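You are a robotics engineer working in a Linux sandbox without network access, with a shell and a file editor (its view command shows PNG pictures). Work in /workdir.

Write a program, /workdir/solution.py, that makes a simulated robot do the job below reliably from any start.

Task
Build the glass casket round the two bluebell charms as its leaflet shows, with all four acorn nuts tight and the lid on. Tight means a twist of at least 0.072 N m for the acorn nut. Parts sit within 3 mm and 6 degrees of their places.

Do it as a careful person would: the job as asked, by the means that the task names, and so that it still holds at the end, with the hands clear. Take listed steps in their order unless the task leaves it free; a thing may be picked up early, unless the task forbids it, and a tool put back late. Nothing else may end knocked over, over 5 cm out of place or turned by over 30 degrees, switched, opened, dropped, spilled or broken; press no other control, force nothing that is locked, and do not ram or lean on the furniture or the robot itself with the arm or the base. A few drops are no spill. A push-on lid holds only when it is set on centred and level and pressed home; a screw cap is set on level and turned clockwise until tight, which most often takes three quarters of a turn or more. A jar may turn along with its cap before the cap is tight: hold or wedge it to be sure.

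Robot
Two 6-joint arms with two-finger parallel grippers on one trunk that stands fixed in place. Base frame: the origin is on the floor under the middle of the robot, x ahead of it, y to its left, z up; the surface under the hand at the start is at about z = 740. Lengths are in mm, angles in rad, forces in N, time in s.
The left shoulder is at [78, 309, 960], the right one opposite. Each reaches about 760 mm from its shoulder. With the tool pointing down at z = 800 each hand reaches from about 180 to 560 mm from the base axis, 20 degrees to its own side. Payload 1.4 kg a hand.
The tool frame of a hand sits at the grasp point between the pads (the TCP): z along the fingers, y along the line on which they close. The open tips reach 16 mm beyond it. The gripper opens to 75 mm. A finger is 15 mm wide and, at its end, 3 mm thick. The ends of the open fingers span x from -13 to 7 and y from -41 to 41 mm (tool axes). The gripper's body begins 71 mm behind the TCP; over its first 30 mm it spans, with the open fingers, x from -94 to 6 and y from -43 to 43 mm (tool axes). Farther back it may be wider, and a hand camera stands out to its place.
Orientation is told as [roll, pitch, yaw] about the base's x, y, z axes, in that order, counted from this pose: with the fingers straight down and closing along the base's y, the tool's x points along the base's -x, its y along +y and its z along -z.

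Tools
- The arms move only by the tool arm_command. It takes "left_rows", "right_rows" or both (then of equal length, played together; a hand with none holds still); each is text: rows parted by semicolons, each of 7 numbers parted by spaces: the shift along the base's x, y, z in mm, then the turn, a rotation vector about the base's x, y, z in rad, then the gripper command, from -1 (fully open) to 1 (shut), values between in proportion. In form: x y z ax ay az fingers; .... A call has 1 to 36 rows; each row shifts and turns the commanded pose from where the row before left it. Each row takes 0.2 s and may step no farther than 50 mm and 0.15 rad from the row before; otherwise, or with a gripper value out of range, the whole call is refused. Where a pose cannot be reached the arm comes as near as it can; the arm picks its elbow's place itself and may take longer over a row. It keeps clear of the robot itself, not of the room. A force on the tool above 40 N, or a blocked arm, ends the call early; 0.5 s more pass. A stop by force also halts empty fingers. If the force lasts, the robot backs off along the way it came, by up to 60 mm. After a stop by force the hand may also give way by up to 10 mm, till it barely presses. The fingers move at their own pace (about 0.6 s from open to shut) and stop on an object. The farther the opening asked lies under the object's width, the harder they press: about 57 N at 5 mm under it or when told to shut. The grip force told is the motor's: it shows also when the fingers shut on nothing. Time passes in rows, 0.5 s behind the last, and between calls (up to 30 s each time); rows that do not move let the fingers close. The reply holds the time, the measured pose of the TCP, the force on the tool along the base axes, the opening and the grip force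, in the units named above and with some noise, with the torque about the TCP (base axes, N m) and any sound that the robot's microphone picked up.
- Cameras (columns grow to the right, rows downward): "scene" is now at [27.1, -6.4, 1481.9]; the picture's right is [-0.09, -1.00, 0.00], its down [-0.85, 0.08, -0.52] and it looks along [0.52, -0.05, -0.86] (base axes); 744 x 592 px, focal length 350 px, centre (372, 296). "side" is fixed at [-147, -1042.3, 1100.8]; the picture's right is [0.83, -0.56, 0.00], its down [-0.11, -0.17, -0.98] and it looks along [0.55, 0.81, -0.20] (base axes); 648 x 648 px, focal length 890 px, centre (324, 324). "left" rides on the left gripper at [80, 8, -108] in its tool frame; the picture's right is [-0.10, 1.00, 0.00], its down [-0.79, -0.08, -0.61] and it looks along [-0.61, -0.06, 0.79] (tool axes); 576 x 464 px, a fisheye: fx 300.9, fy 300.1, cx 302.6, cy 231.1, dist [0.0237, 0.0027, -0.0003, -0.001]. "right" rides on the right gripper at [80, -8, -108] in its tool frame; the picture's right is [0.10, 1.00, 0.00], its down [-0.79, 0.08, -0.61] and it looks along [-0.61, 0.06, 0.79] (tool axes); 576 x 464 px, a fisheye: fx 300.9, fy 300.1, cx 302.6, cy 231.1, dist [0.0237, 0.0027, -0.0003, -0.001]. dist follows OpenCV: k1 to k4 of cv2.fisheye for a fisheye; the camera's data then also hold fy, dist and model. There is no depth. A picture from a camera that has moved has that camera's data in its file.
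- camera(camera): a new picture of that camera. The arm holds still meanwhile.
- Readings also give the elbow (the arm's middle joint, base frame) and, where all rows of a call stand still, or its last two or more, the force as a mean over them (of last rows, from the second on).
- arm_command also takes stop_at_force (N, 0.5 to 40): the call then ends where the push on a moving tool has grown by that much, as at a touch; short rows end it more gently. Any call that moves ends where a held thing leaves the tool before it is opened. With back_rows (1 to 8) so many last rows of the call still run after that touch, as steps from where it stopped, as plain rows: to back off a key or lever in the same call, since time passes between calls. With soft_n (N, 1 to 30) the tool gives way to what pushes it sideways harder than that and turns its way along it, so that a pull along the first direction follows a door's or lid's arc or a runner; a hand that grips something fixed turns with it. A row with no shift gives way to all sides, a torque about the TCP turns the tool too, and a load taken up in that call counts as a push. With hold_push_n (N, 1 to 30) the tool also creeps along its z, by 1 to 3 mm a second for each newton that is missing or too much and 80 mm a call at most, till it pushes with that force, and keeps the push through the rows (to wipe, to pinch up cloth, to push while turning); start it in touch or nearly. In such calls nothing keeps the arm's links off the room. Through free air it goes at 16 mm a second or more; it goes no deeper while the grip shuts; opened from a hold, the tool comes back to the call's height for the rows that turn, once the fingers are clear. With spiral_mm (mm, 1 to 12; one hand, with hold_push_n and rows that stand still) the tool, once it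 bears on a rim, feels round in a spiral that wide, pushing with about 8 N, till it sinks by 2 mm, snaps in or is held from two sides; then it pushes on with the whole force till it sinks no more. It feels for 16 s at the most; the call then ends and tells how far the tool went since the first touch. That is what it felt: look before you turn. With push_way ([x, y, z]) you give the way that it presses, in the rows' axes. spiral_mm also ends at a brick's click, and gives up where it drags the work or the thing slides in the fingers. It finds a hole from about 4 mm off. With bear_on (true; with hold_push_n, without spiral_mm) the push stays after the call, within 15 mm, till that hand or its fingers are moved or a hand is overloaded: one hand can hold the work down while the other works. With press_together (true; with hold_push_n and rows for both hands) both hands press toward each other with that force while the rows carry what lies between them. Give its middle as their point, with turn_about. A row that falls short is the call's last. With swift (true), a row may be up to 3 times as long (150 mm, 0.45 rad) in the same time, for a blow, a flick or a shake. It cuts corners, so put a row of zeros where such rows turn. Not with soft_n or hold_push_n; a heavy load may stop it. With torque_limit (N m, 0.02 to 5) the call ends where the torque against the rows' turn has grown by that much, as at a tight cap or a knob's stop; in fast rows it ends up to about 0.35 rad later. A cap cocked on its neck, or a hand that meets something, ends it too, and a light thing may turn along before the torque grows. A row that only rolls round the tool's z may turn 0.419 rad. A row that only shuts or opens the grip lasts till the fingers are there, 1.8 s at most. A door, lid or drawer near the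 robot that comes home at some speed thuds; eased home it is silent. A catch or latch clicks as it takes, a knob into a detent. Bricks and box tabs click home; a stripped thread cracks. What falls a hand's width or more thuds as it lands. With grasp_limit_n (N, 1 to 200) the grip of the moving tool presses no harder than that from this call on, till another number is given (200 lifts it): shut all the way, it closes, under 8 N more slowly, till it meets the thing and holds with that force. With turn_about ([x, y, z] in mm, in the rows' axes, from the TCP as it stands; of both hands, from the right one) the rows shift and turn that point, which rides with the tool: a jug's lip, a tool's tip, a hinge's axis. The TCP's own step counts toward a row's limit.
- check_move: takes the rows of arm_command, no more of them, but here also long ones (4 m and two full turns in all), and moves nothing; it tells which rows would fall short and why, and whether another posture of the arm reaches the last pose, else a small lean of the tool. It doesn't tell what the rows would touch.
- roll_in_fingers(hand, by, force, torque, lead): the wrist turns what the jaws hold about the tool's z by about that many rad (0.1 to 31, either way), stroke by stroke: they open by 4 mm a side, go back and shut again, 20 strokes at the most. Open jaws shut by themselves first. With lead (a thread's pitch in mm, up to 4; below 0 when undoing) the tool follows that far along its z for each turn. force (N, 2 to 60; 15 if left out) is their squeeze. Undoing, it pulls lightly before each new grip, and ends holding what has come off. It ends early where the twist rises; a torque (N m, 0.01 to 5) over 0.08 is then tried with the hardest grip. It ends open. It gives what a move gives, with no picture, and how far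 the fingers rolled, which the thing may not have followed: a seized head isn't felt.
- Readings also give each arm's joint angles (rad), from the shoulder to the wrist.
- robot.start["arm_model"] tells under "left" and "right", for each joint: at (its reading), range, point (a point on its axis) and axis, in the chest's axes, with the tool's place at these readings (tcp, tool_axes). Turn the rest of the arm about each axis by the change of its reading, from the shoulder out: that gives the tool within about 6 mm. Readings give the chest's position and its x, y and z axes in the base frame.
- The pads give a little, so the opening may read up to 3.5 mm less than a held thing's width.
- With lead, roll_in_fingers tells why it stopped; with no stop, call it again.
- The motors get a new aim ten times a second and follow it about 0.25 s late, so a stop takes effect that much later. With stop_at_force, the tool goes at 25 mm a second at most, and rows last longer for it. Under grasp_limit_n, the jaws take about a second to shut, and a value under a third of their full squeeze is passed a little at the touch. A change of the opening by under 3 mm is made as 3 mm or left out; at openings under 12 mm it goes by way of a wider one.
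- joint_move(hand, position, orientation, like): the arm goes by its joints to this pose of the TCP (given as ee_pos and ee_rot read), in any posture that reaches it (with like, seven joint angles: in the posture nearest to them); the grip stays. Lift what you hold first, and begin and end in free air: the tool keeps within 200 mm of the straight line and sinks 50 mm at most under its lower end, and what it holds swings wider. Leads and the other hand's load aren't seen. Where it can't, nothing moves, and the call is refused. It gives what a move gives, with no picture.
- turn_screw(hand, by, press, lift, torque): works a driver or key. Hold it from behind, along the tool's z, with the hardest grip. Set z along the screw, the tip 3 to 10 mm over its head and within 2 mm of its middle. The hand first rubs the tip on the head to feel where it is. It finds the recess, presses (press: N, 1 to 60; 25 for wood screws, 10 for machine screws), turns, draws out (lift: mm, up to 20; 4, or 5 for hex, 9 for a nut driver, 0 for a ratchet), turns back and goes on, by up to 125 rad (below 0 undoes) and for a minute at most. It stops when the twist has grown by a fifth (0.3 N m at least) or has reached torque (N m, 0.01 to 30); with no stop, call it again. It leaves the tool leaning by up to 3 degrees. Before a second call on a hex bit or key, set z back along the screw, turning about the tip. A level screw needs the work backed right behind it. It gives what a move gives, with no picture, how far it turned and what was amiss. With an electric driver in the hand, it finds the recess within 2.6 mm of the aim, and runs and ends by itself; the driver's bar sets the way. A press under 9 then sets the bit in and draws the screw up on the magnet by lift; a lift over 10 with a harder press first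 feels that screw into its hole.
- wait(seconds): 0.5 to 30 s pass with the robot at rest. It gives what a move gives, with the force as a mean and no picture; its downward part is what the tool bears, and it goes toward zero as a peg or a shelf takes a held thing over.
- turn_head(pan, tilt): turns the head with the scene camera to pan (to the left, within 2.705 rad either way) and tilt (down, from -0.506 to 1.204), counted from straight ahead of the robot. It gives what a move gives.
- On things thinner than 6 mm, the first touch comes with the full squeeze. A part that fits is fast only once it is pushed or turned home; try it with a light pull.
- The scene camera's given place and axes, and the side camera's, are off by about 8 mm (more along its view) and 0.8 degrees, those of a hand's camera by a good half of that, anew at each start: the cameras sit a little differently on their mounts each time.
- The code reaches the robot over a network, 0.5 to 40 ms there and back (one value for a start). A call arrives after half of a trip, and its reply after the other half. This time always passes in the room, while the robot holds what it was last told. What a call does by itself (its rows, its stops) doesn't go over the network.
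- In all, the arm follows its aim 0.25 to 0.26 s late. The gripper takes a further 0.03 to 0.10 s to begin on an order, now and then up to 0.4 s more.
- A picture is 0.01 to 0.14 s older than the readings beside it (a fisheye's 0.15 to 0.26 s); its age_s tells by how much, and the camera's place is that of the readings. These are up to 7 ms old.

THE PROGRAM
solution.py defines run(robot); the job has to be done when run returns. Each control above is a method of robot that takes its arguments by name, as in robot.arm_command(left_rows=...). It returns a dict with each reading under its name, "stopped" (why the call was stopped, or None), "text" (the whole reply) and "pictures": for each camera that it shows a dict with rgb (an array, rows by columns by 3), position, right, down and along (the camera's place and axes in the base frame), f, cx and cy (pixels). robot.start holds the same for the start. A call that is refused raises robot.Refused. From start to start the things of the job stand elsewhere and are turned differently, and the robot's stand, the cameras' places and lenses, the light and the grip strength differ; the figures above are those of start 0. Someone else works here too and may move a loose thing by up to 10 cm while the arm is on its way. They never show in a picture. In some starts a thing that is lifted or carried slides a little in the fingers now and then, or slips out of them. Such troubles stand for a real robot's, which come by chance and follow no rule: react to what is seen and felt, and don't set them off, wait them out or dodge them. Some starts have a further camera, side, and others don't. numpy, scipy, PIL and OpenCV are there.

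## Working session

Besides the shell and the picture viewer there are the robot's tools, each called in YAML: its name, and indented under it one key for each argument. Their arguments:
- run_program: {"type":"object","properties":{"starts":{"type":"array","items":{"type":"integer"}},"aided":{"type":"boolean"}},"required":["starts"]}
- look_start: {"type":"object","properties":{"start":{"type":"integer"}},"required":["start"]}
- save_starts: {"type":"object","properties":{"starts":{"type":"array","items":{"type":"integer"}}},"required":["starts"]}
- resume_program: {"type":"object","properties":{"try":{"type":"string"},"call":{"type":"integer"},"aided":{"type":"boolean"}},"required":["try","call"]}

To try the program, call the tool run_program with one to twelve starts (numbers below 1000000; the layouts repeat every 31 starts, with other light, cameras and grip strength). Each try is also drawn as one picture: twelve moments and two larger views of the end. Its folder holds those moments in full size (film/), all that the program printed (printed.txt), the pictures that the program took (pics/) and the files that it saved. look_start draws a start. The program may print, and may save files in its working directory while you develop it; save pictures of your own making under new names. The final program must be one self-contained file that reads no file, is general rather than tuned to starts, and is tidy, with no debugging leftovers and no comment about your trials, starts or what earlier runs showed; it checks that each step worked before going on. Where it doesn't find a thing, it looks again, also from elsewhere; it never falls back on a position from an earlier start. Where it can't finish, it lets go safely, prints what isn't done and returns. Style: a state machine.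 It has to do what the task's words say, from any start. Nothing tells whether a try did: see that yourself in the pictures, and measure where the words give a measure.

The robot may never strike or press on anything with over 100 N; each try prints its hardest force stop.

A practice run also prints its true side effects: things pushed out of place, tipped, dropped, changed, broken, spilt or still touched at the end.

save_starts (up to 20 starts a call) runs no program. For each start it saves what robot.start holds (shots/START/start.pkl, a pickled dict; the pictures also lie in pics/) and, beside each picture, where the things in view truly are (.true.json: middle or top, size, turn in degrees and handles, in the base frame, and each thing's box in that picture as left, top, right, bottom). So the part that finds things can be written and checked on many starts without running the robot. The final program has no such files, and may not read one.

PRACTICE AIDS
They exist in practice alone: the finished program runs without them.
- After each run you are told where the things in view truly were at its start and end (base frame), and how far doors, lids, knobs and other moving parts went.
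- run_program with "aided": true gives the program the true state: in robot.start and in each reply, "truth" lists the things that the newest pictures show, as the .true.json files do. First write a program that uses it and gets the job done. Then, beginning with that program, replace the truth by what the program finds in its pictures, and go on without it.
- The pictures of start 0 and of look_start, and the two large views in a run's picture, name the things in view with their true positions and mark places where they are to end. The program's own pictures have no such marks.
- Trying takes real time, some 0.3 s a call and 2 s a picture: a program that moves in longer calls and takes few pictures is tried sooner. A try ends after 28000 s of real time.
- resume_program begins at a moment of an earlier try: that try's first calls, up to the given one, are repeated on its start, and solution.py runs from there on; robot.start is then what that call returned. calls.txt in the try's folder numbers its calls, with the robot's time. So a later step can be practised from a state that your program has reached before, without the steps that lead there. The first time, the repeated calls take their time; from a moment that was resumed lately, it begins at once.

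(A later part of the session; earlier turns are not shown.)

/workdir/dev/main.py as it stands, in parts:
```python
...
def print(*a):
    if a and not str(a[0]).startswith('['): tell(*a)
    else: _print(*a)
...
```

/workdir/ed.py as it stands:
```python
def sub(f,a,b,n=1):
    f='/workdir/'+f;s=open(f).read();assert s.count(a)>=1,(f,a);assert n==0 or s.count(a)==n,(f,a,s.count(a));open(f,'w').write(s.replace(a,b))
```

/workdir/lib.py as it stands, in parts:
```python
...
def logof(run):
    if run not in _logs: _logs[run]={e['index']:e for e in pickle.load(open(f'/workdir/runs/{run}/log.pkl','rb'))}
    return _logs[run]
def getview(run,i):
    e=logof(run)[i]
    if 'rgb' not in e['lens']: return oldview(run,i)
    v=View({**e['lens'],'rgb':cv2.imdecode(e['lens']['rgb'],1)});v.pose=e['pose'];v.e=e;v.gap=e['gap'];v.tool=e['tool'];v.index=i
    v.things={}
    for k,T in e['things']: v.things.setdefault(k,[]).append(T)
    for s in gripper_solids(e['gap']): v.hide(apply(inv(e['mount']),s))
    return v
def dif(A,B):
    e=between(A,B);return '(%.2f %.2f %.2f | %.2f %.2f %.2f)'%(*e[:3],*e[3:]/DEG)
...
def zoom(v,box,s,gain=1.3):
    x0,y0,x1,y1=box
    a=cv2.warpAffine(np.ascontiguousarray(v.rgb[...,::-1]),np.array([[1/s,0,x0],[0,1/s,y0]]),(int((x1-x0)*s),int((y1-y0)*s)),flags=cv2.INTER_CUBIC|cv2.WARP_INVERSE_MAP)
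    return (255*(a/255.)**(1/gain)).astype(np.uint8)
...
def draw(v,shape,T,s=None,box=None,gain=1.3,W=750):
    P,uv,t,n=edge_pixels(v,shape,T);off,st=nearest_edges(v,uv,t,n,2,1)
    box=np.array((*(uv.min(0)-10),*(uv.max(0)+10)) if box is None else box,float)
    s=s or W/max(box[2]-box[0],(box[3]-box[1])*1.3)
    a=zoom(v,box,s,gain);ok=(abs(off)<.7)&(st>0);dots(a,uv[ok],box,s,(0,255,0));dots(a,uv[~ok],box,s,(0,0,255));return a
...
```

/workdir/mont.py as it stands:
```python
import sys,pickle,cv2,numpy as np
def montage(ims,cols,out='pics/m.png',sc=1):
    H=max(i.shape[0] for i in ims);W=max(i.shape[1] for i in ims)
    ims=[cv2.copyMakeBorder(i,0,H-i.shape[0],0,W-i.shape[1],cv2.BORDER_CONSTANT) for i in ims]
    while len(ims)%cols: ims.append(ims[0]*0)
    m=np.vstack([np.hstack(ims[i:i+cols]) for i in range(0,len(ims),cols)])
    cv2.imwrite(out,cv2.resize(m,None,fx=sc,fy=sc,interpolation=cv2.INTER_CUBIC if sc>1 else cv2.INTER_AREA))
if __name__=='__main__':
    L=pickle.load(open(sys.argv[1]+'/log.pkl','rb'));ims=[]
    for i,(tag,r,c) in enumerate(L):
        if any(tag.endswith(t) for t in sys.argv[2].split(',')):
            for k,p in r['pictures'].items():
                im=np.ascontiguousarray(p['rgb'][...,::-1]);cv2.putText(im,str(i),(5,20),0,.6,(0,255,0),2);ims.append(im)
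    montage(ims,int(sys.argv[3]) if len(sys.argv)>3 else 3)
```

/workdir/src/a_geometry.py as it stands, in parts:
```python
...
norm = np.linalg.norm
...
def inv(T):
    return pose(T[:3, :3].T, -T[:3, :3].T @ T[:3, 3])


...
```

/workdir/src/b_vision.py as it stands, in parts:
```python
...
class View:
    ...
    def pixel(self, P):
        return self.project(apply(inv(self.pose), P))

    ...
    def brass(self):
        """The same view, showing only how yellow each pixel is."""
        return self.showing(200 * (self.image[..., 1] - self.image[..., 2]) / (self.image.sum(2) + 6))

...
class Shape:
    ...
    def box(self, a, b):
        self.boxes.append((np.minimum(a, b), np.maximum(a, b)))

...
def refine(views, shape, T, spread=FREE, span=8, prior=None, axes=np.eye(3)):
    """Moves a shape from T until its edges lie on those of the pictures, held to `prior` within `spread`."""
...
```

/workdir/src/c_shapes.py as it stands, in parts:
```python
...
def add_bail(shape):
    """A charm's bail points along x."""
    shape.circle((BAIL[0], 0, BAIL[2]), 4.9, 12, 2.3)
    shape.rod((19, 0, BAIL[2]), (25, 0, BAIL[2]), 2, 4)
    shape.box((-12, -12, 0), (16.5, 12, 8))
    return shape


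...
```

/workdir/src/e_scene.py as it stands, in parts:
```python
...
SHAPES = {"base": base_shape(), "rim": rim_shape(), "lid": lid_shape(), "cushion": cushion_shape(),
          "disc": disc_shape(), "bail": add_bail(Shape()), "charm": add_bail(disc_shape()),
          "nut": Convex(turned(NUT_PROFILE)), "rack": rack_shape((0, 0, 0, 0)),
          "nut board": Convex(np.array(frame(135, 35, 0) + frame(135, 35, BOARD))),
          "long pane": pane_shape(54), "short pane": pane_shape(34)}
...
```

View /workdir/pics/m.png

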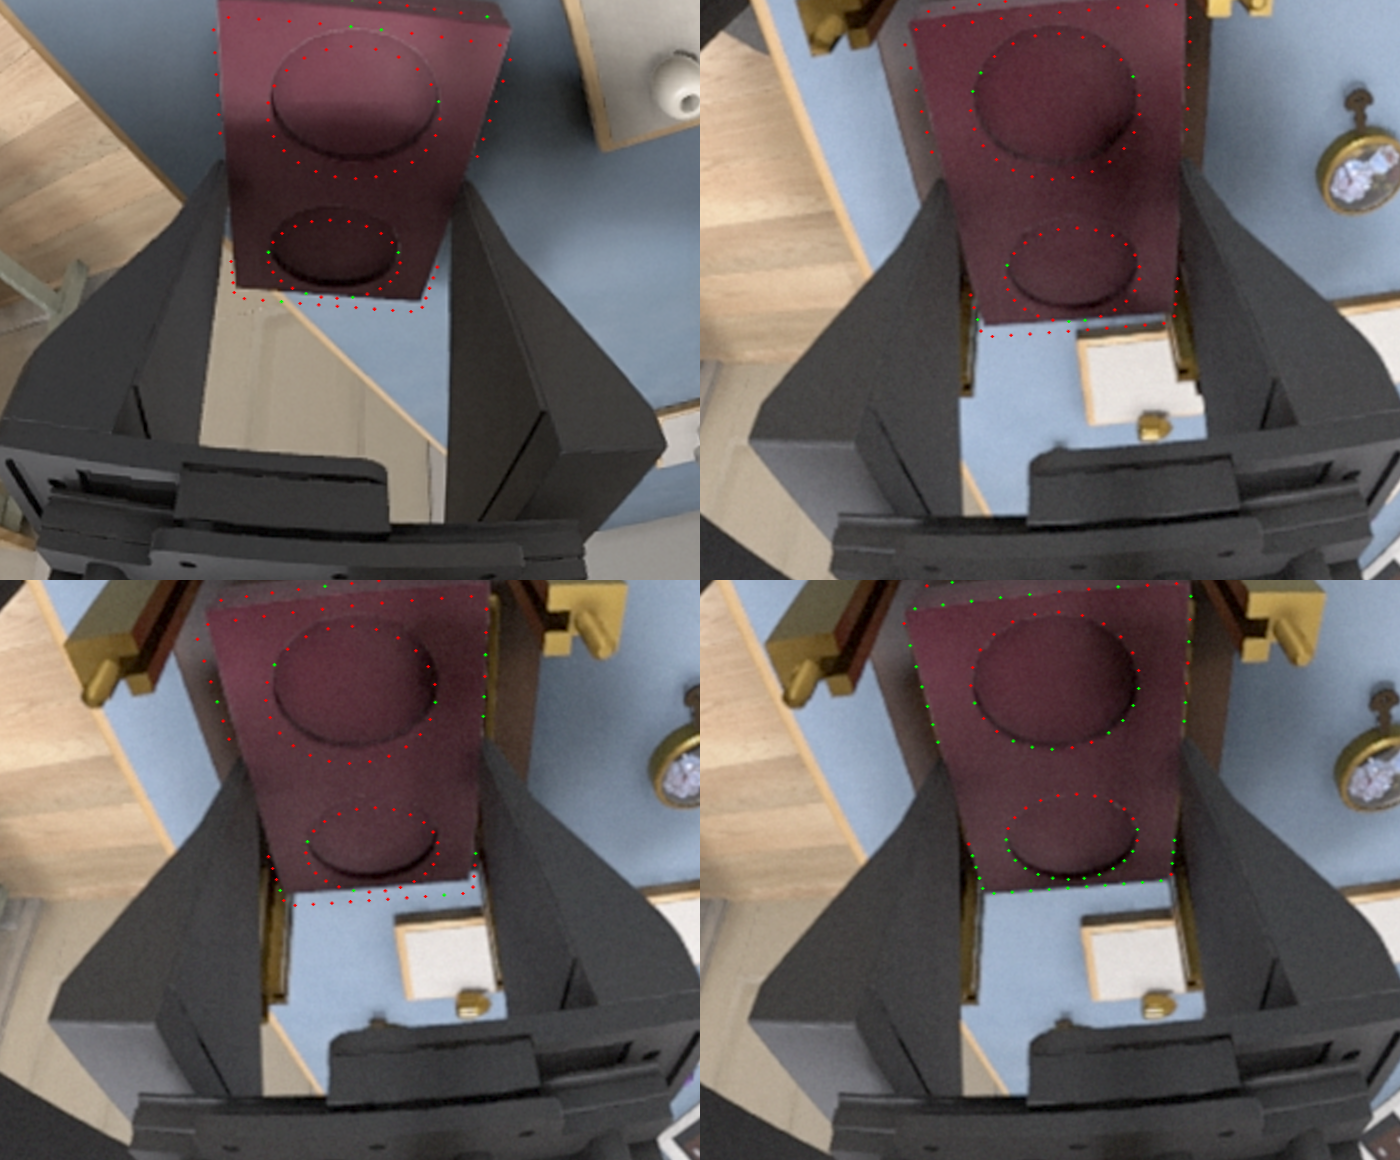

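```bash
cd /workdir; grep -h -E "take |hold |down|lay " runs/031_start0/detail.txt | cut -c1-110 | head -60; echo; grep -h -E "take |hold |down|lay " runs/031_start3/detail.txt | cut -c1-110 | head -24; echo; grep -h -E "take |hold |down|lay " runs/031_start[68]/detail.txt | cut -c1-110
```

```text
[81] take cushion left tilt 5 cost 3.16 (392.7 43.4 740.0 yaw -26.5 slant 0.0) -> (388.0 288.0 740.0 yaw 0.0 s
[91]    hold cushion 0.47 99 (0.18 0.08 -0.29 | 0.25 -0.25 -0.07)
[96]    down -0.85
[98] take base right tilt 10 cost 2.56 (533.8 1.6 740.2 yaw -117.0 slant 0.0) -> (370.0 10.0 740.0 yaw -90.0 s
[109]    hold base 0.53 365 (-0.08 -0.22 -0.97 | 0.01 0.20 0.10)
[113]    down 3.58
[117] take cushion left tilt 5 cost 0.25 (387.6 288.1 740.0 yaw -0.0 slant 0.0) -> (370.1 10.9 753.0 yaw -89.9
[128]    hold cushion 0.37 100 (0.40 0.23 0.16 | -0.37 -0.03 0.06)
[137]    hold cushion 0.35 100 (0.14 -0.30 -0.16 | -0.01 0.09 0.24)
[141]    lay 3.37 (0.32 -1.09 3.37 | -0.16 -0.29 -0.33)
[145] take charm right tilt 5 cost 12.92 (360.8 -274.7 745.9 yaw 146.3 slant 17.8) -> (371.5 36.7 762.8 yaw 17
[155]    hold charm 0.34 66 (0.36 -0.36 0.10 | 0.37 0.79 0.69)
[163]    hold charm 0.31 67 (-0.26 0.11 0.05 | -0.04 -0.74 -0.69)
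[169]    hold charm 0.3 65 (0.53 0.18 -0.12 | 0.05 -2.98 -2.25)
[179]    hold charm 0.32 66 (0.38 0.40 -0.23 | 0.27 -3.46 -2.03)
[193]    lay 0.73 (0.24 1.42 0.73 | 0.53 -0.44 0.02)
[197] take charm right tilt 10 cost 12.27 (556.0 -325.3 747.6 yaw 3.2 slant 0.1) -> (370.6 -15.8 762.8 yaw 179
[206]    hold charm 0.52 56 (-0.69 -0.29 0.02 | 0.29 0.06 0.96)
[212]    hold charm 0.43 55 (-0.22 0.14 -0.07 | 0.20 -0.78 -0.47)
[216]    lay 0.0 (1.01 0.18 0.00 | 0.61 0.25 0.26)
[220] take long pane left tilt 0 cost 0.0 (522.6 244.0 747.4 yaw -106.3 slant 0.0) -> (407.0 10.8 752.8 yaw -8
[271] take short pane left tilt 0 cost 0.03 (476.6 256.6 747.1 yaw -106.5 slant 0.0) -> (370.7 67.6 752.6 yaw 
[307] take short pane left tilt 0 cost 0.03 (368.9 66.6 748.8 yaw 0.4 slant 0.9) -> (369.8 67.1 751.9 yaw 0.2 
[337] take short pane left tilt 0 cost 4.73 (568.8 229.2 747.6 yaw -106.5 slant 0.0) -> (369.7 -45.9 752.1 yaw
[380] take short pane right tilt 0 cost 0.03 (369.5 -46.9 749.7 yaw 0.1 slant 0.5) -> (369.6 -46.9 752.4 yaw 0
[426] take short pane right tilt 0 cost 0.03 (370.8 -47.3 749.4 yaw 0.3 slant 0.8) -> (371.6 -47.3 752.0 yaw 0
[456] take rack left tilt 0 cost 5.97 (545.9 235.4 739.1 yaw -106.3 slant 0.0) -> (475.9 250.4 739.1 yaw -106.
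[473] take long pane left tilt 0 cost 0.0 (544.4 230.2 747.9 yaw -106.1 slant 0.0) -> (334.3 9.0 751.9 yaw -89
[506] take rack left tilt 0 cost 0.0 (475.2 249.6 739.0 yaw -106.2 slant 0.0) -> (546.6 235.3 739.7 yaw -106.5
[521] take rim right tilt 0 cost 1.17 (585.0 -173.9 757.0 yaw 88.1 slant 0.0) -> (371.0 10.8 798.6 yaw -89.4 s
[534]    hold rim 0.63 139 (0.53 0.11 0.57 | 0.15 -0.85 -0.08)
[545]    hold rim 0.54 139 (0.07 -0.12 -0.03 | 0.09 0.07 -0.03)
[549]    hold rim 0.56 139 (0.02 0.08 0.03 | 0.07 -0.00 0.03)
[553]    hold rim 0.57 139 (-0.04 -0.02 0.04 | -0.04 -0.04 -0.03)
[565] take nut right tilt -35 cost 15.94 (447.2 -319.4 754.4 yaw 82.1 slant 90.0) -> (340.0 -216.0 740.5 yaw 0
[578]    down -0.59
[591] take nut right tilt 0 cost 3.7 (344.1 -215.6 740.0 yaw 0.0 slant 0.0) -> (409.5 -43.9 802.4 yaw 156.2 sl
[601]    hold nut 0.19 19 (-0.22 0.00 0.00 | -0.00 -0.05 -0.00)
[605]    hold nut 0.14 19 (-0.21 0.07 0.00 | 0.00 -0.10 -0.00)
[615]    hold nut 0.16 19 (-0.23 0.09 -0.00 | 0.00 -0.05 -0.00)
[622]    hold nut 0.17 19 (-0.27 0.01 0.00 | 0.00 -0.19 0.00)
[634]    hold nut 0.19 18 (-1.24 0.07 -0.01 | 0.00 0.03 -0.00)
[725] take nut right tilt 45 cost 16.02 (619.2 -321.5 754.4 yaw -179.9 slant 90.0) -> (340.0 -216.0 741.1 yaw 
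[742]    down 0.05
[748] take nut right tilt 0 cost 4.84 (341.8 -212.7 740.0 yaw -0.0 slant 0.0) -> (340.3 -48.9 802.1 yaw 161.9 
[758]    hold nut 0.3 18 (-0.87 0.00 -0.01 | 0.00 0.29 0.00)
[767]    hold nut 0.42 19 (1.23 0.14 -0.00 | 0.00 0.14 0.00)
[774]    hold nut 0.46 19 (0.06 0.03 -0.00 | 0.00 0.11 0.00)
[779]    hold nut 0.4 18 (0.09 -0.11 0.01 | -0.00 -0.29 0.00)
[874] take nut right tilt 40 cost 15.17 (634.0 -272.2 740.0 yaw 0.0 slant 0.0) -> (352.0 144.0 740.0 yaw -60.0

[73] take cushion left tilt 25 cost 7.8 (455.2 83.7 739.8 yaw -98.2 slant 0.0) -> (364.0 -156.0 740.0 yaw -60.
[83]    hold cushion 0.49 100 (-0.17 -0.19 -0.38 | -0.09 -0.39 -0.04)
[86]    down 3.96
[88] take lid right tilt 0 cost 6.32 (397.0 -55.0 739.8 yaw 166.8 slant 0.0) -> (376.0 -408.0 740.0 yaw 120.0 
[100]    hold lid 0.55 95 (-0.64 0.10 -0.19 | 0.38 0.30 0.35)
[106]    down -0.75
[108] take base left tilt 10 cost 2.49 (565.0 74.9 740.5 yaw 94.6 slant 0.0) -> (370.0 10.0 740.0 yaw 90.0 sla
[120]    hold base 0.57 269 (0.36 0.19 -0.64 | 0.13 0.01 -0.45)
[126]    down 2.29
[130] take cushion right tilt 5 cost 0.25 (364.8 -158.6 740.0 yaw -59.9 slant 0.0) -> (370.7 7.6 753.2 yaw 89.
[141]    hold cushion 0.44 99 (0.69 -0.19 -0.43 | -0.02 0.29 0.16)
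[152]    hold cushion 0.38 99 (0.43 -0.18 -0.71 | -0.42 0.51 -0.21)
[156]    hold cushion 0.4 99 (-0.45 0.24 0.71 | 0.33 -0.58 0.20)
[160]    lay 2.77 (0.65 0.57 2.77 | 0.87 -0.65 -0.32)
[164] take cushion left tilt 5 cost 0.25 (371.5 11.1 753.5 yaw 89.3 slant 2.5) -> (370.7 8.9 752.3 yaw 89.7 sl
[174]    hold cushion 0.42 101 (-0.01 -0.23 -1.08 | 0.51 -0.57 -0.09)
[178]    hold cushion 0.4 101 (0.08 -0.03 -0.13 | -0.05 0.04 -0.10)
[188]    hold cushion 0.39 100 (0.20 0.02 -0.42 | 0.21 0.31 0.13)
[193]    hold cushion 0.4 101 (-0.26 -0.05 0.49 | -0.10 -0.36 -0.10)
[198]    lay 0.12 (1.00 -0.88 0.12 | -0.58 -0.43 0.23)
[202] take charm right tilt 40 cost 16.31 (678.5 -365.8 740.1 yaw 177.5 slant 0.0) -> (370.2 -18.7 763.0 yaw 1
[217]    hold charm 0.3 64 (-0.04 -0.39 0.04 | 0.01 0.26 -0.39)
[221]    hold charm 0.28 65 (0.17 -0.20 0.01 | 0.02 -0.65 -0.50)
[225]    hold charm 0.3 66 (-0.17 -0.17 0.01 | -0.12 0.34 -0.66)

[73] take lid right tilt 0 cost 6.19 (360.0 10.1 740.1 yaw 153.3 slant 0.0) -> (376.0 -384.0 740.0 yaw 0.0 sla
[84]    hold lid 0.66 89 (-0.76 -0.18 -0.06 | 0.35 -0.66 -0.03)
[90]    down -1.92
[92] take base left tilt 0 cost 0.0 (543.3 157.4 740.1 yaw -172.6 slant 0.0) -> (370.0 0.0 740.0 yaw -90.0 sla
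[106]    hold base 0.54 354 (0.36 0.23 -1.02 | 0.02 -0.16 -0.18)
[112]    down 2.64
[116] take cushion left tilt 5 cost 0.25 (379.0 216.5 739.6 yaw 51.4 slant 0.0) -> (369.6 -1.1 753.4 yaw -90.1
[124] take cushion left tilt 5 cost 0.25 (379.2 216.5 739.4 yaw 51.4 slant 0.0) -> (369.3 -0.9 752.6 yaw -90.0
[129] take cushion left tilt 5 cost 0.25 (441.7 178.0 739.4 yaw 53.2 slant 0.0) -> (369.3 -0.9 752.6 yaw -90.0
[143] take cushion left tilt 5 cost 0.25 (441.6 175.4 767.3 yaw 52.6 slant 0.5) -> (369.3 -0.8 752.6 yaw -90.0
[72] take cushion right tilt 15 cost 7.21 (399.9 73.5 739.8 yaw -167.0 slant 0.0) -> (376.0 -468.0 740.0 yaw 6
[88] take base left tilt 0 cost 0.0 (524.0 76.5 740.9 yaw 100.4 slant 0.0) -> (370.0 10.0 740.0 yaw 90.0 slant
[101]    hold base 0.47 246 (-0.37 0.04 -0.45 | 0.17 -0.15 0.10)
[107]    down 4.01
[111] take cushion left tilt 5 cost 0.25 (403.5 73.4 770.3 yaw -167.7 slant 0.4) -> (369.1 9.7 753.1 yaw 89.4 
[116] take cushion left tilt 5 cost 0.25 (403.5 73.4 770.3 yaw -167.7 slant 0.4) -> (369.1 9.7 753.1 yaw 89.4 
[121] take cushion left tilt 5 cost 0.25 (403.5 73.4 770.3 yaw -167.7 slant 0.4) -> (369.1 9.7 753.1 yaw 89.4 
```

```bash
cd /workdir; cat > t.py <<'EOF'
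from lib import *
L=logof('031_start0');print([i for i in L if 220<i<300 or 590<i<640 or 750<i<785])
ims=[]
idx=[i for i in L if L[i]['gap']<5 and 220<i<506]
print(idx)
for i in (idx[0],idx[2],idx[4],idx[-1]):
    v=getview('031_start0',i);T=v.tool@v.e['hold']
    k=min([(norm(P[:3,3]-T[:3,3]),k) for k,P in v.e['things'] if 'pane' in k])[1]
    ims.append(draw(v,SHAPES[k],T,box=(210,60,390,400),s=2.4))
montage(ims,4)
EOF
python3 t.py
```

```text
[223, 233, 244, 253, 258, 271, 273, 281, 292, 591, 593, 601, 605, 615, 622, 634, 639, 758, 767, 774, 779, 784]
[233, 244, 253, 258, 281, 292, 316, 321, 347, 358, 364, 390, 401, 406, 413, 438, 445, 483, 492]
```

View /workdir/pics/m.png

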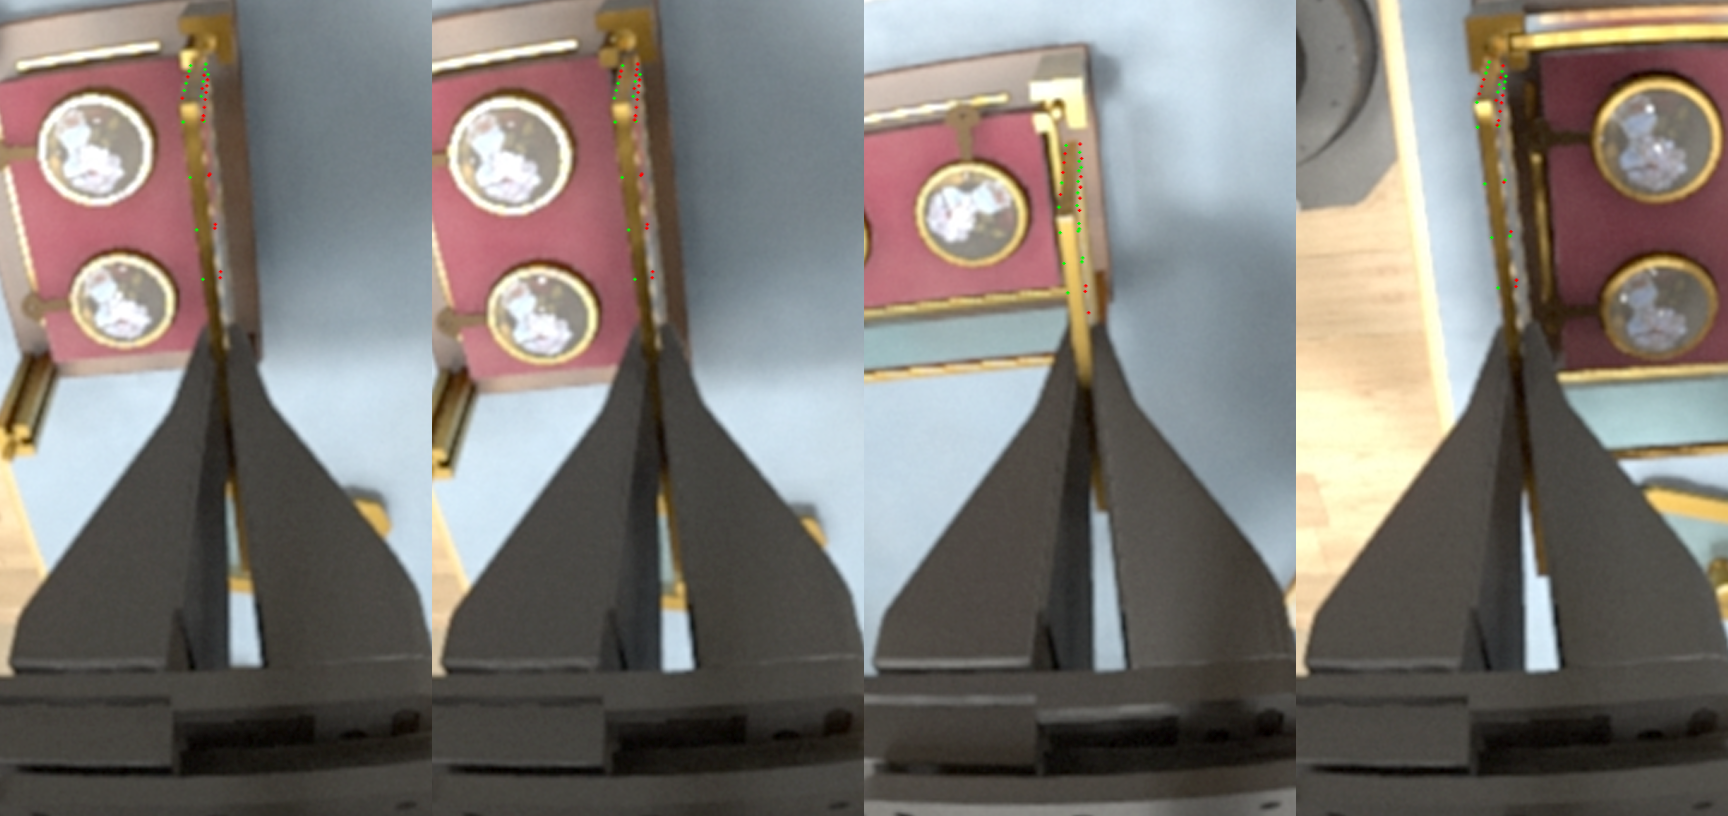

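```bash
cd /workdir; export OMP_NUM_THREADS=1; cat > t.py <<'EOF'
from lib import *
ims=[]
for run,idx in(('031_start0',(155,179,206,212)),('031_start3',(217,225))):
  for i in idx:
    v=getview(run,i);T=v.tool@v.e['hold']
    b=v.brass();uv=v.pixel(T[:3,3]);box=np.array((uv[0]-70,uv[1]-65,uv[0]+70,uv[1]+55))
    ims.append(draw(v,SHAPES['charm'],T,box=box,s=3))
    b.rgb=np.clip(b.image*2.5+60,0,255).astype(np.uint8)
    ims.append(zoom(b,box,3))
montage(ims,4)
EOF
python3 t.py
```

```text
(no output)
```

View /workdir/pics/m.png

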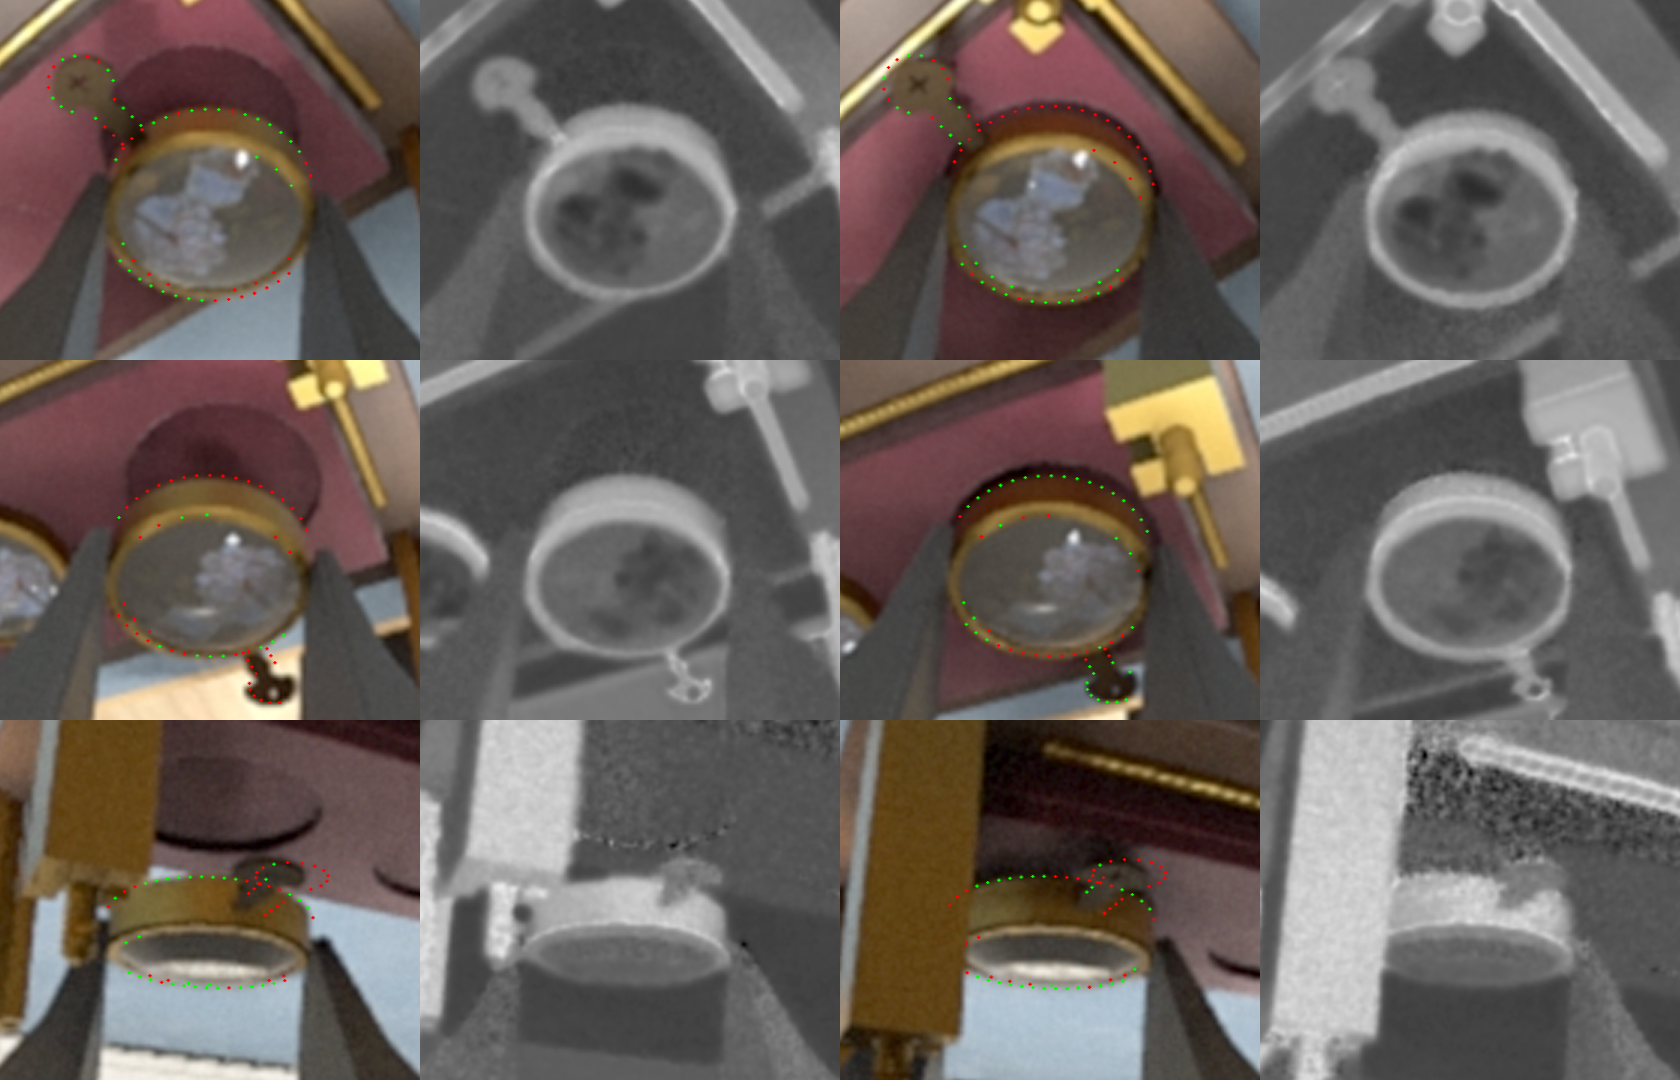

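```bash
cd /workdir; export OMP_NUM_THREADS=1; python3 - <<'EOF'
from ed import sub
sub('src/c_shapes.py',"shape.box((-12, -12, 0), (16.5, 12, 8))","shape.box((-12, -12, 0), (16.5, 12, 7.5))")
EOF
cat > t.py <<'EOF'
from lib import *
ims=[]
def gain(v,k): b=v.brass();b.image=b.image*k;return b
for run,idx in(('031_start0',(155,163,169,179,206,212)),):
  h0=None
  for i in idx:
    v=getview(run,i)
    if i in(155,206): h0=v.e['hold']
    T=v.tool@h0;b=gain(v,2)
    out=[]
    for sp in((2,.5,.3,.01,.03,.03),(3,.5,3,.01,.1,.1)):
        f=refine([b],SHAPES['charm'],T,sp,6,axes=v.tool[:3,:3]);out+=[round(f.score,2),dif(h0,inv(v.tool)@f.pose)]
    print(i,*out)
    uv=v.pixel(T[:3,3]);box=np.array((uv[0]-70,uv[1]-65,uv[0]+70,uv[1]+55))
    b.rgb=np.clip(b.image*1.25+60,0,255).astype(np.uint8)
    ims.append(draw(b,SHAPES['charm'],f.pose,box=box,s=4))
montage(ims,3)
EOF
python3 t.py
```

```text
155 0.35 (0.61 -0.27 -0.01 | 0.24 0.31 0.14) 0.32 (0.04 -0.27 0.63 | 0.15 1.11 0.88)
163 0.36 (0.09 -0.03 -0.14 | 0.02 -1.21 0.19) 0.4 (1.08 -0.03 -2.06 | 0.16 -0.56 0.65)
169 0.32 (-0.02 -0.13 -0.12 | 0.02 -1.84 0.18) 0.4 (0.44 -0.17 -0.96 | -0.07 -3.46 -0.49)
179 0.35 (-0.13 -0.09 -0.13 | -0.11 -1.70 0.46) 0.4 (1.30 0.17 -2.53 | -0.01 -0.79 0.49)
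206 0.41 (-0.19 -0.24 -0.05 | 0.24 -0.49 -0.35) 0.39 (0.02 -0.27 -0.39 | 0.19 -0.14 -0.19)
212 0.32 (-0.52 -0.20 -0.08 | -0.03 0.50 0.47) 0.34 (1.37 -0.26 -2.29 | -0.08 3.87 2.63)
```

View /workdir/pics/m.png

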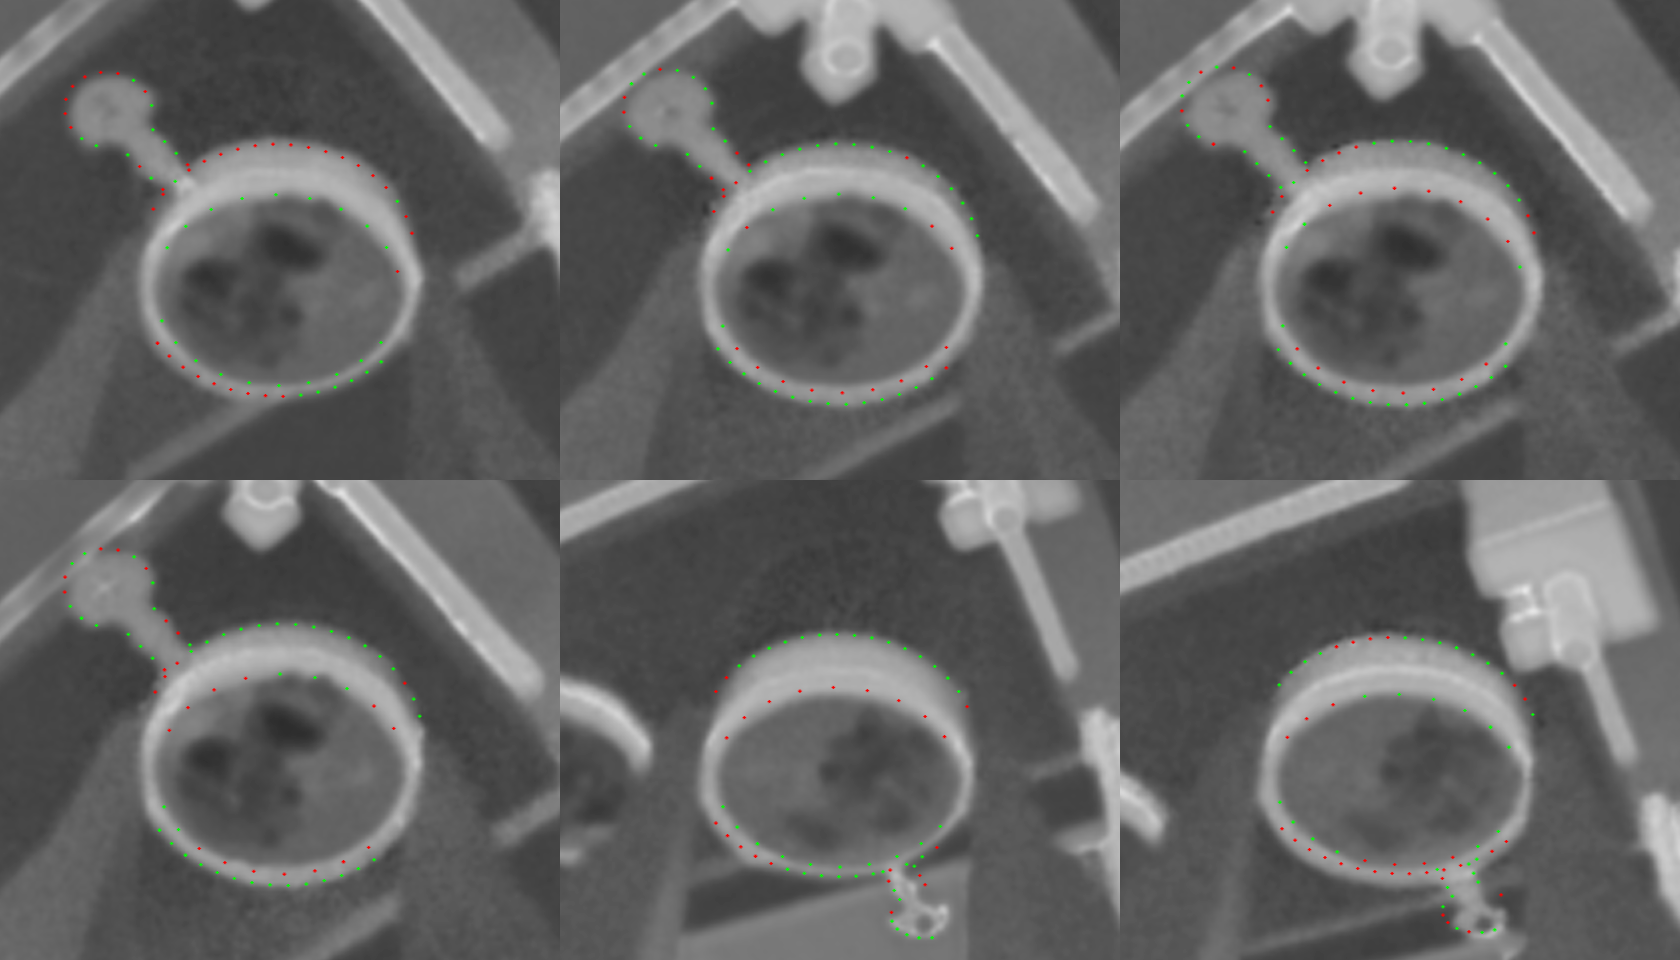

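```bash
cd /workdir; export OMP_NUM_THREADS=1; cat > t.py <<'EOF'
from lib import *
ims=[]
run='031_start0'
for i in (593,601,615,622,634,750,758,767,779,784):
    if i not in logof(run): print('no',i);continue
    v=getview(run,i);T=v.tool@v.e['hold'] if v.gap<20 else min(v.things['nut'],key=lambda T:norm(T[:3,3]-v.tool[:3,3]))
    b=v.brass();uv=v.pixel(T[:3,3]);box=np.array((uv[0]-35,uv[1]-30,uv[0]+35,uv[1]+50))
    a=draw(v,SHAPES['nut'],T,box=box,s=4.6)
    b.rgb=np.clip(b.image*2.5+60,0,255).astype(np.uint8)
    ims.append(np.vstack([a,zoom(b,box,4.6)]))
montage(ims,5)
EOF
python3 t.py
```

```text
(no output)
```

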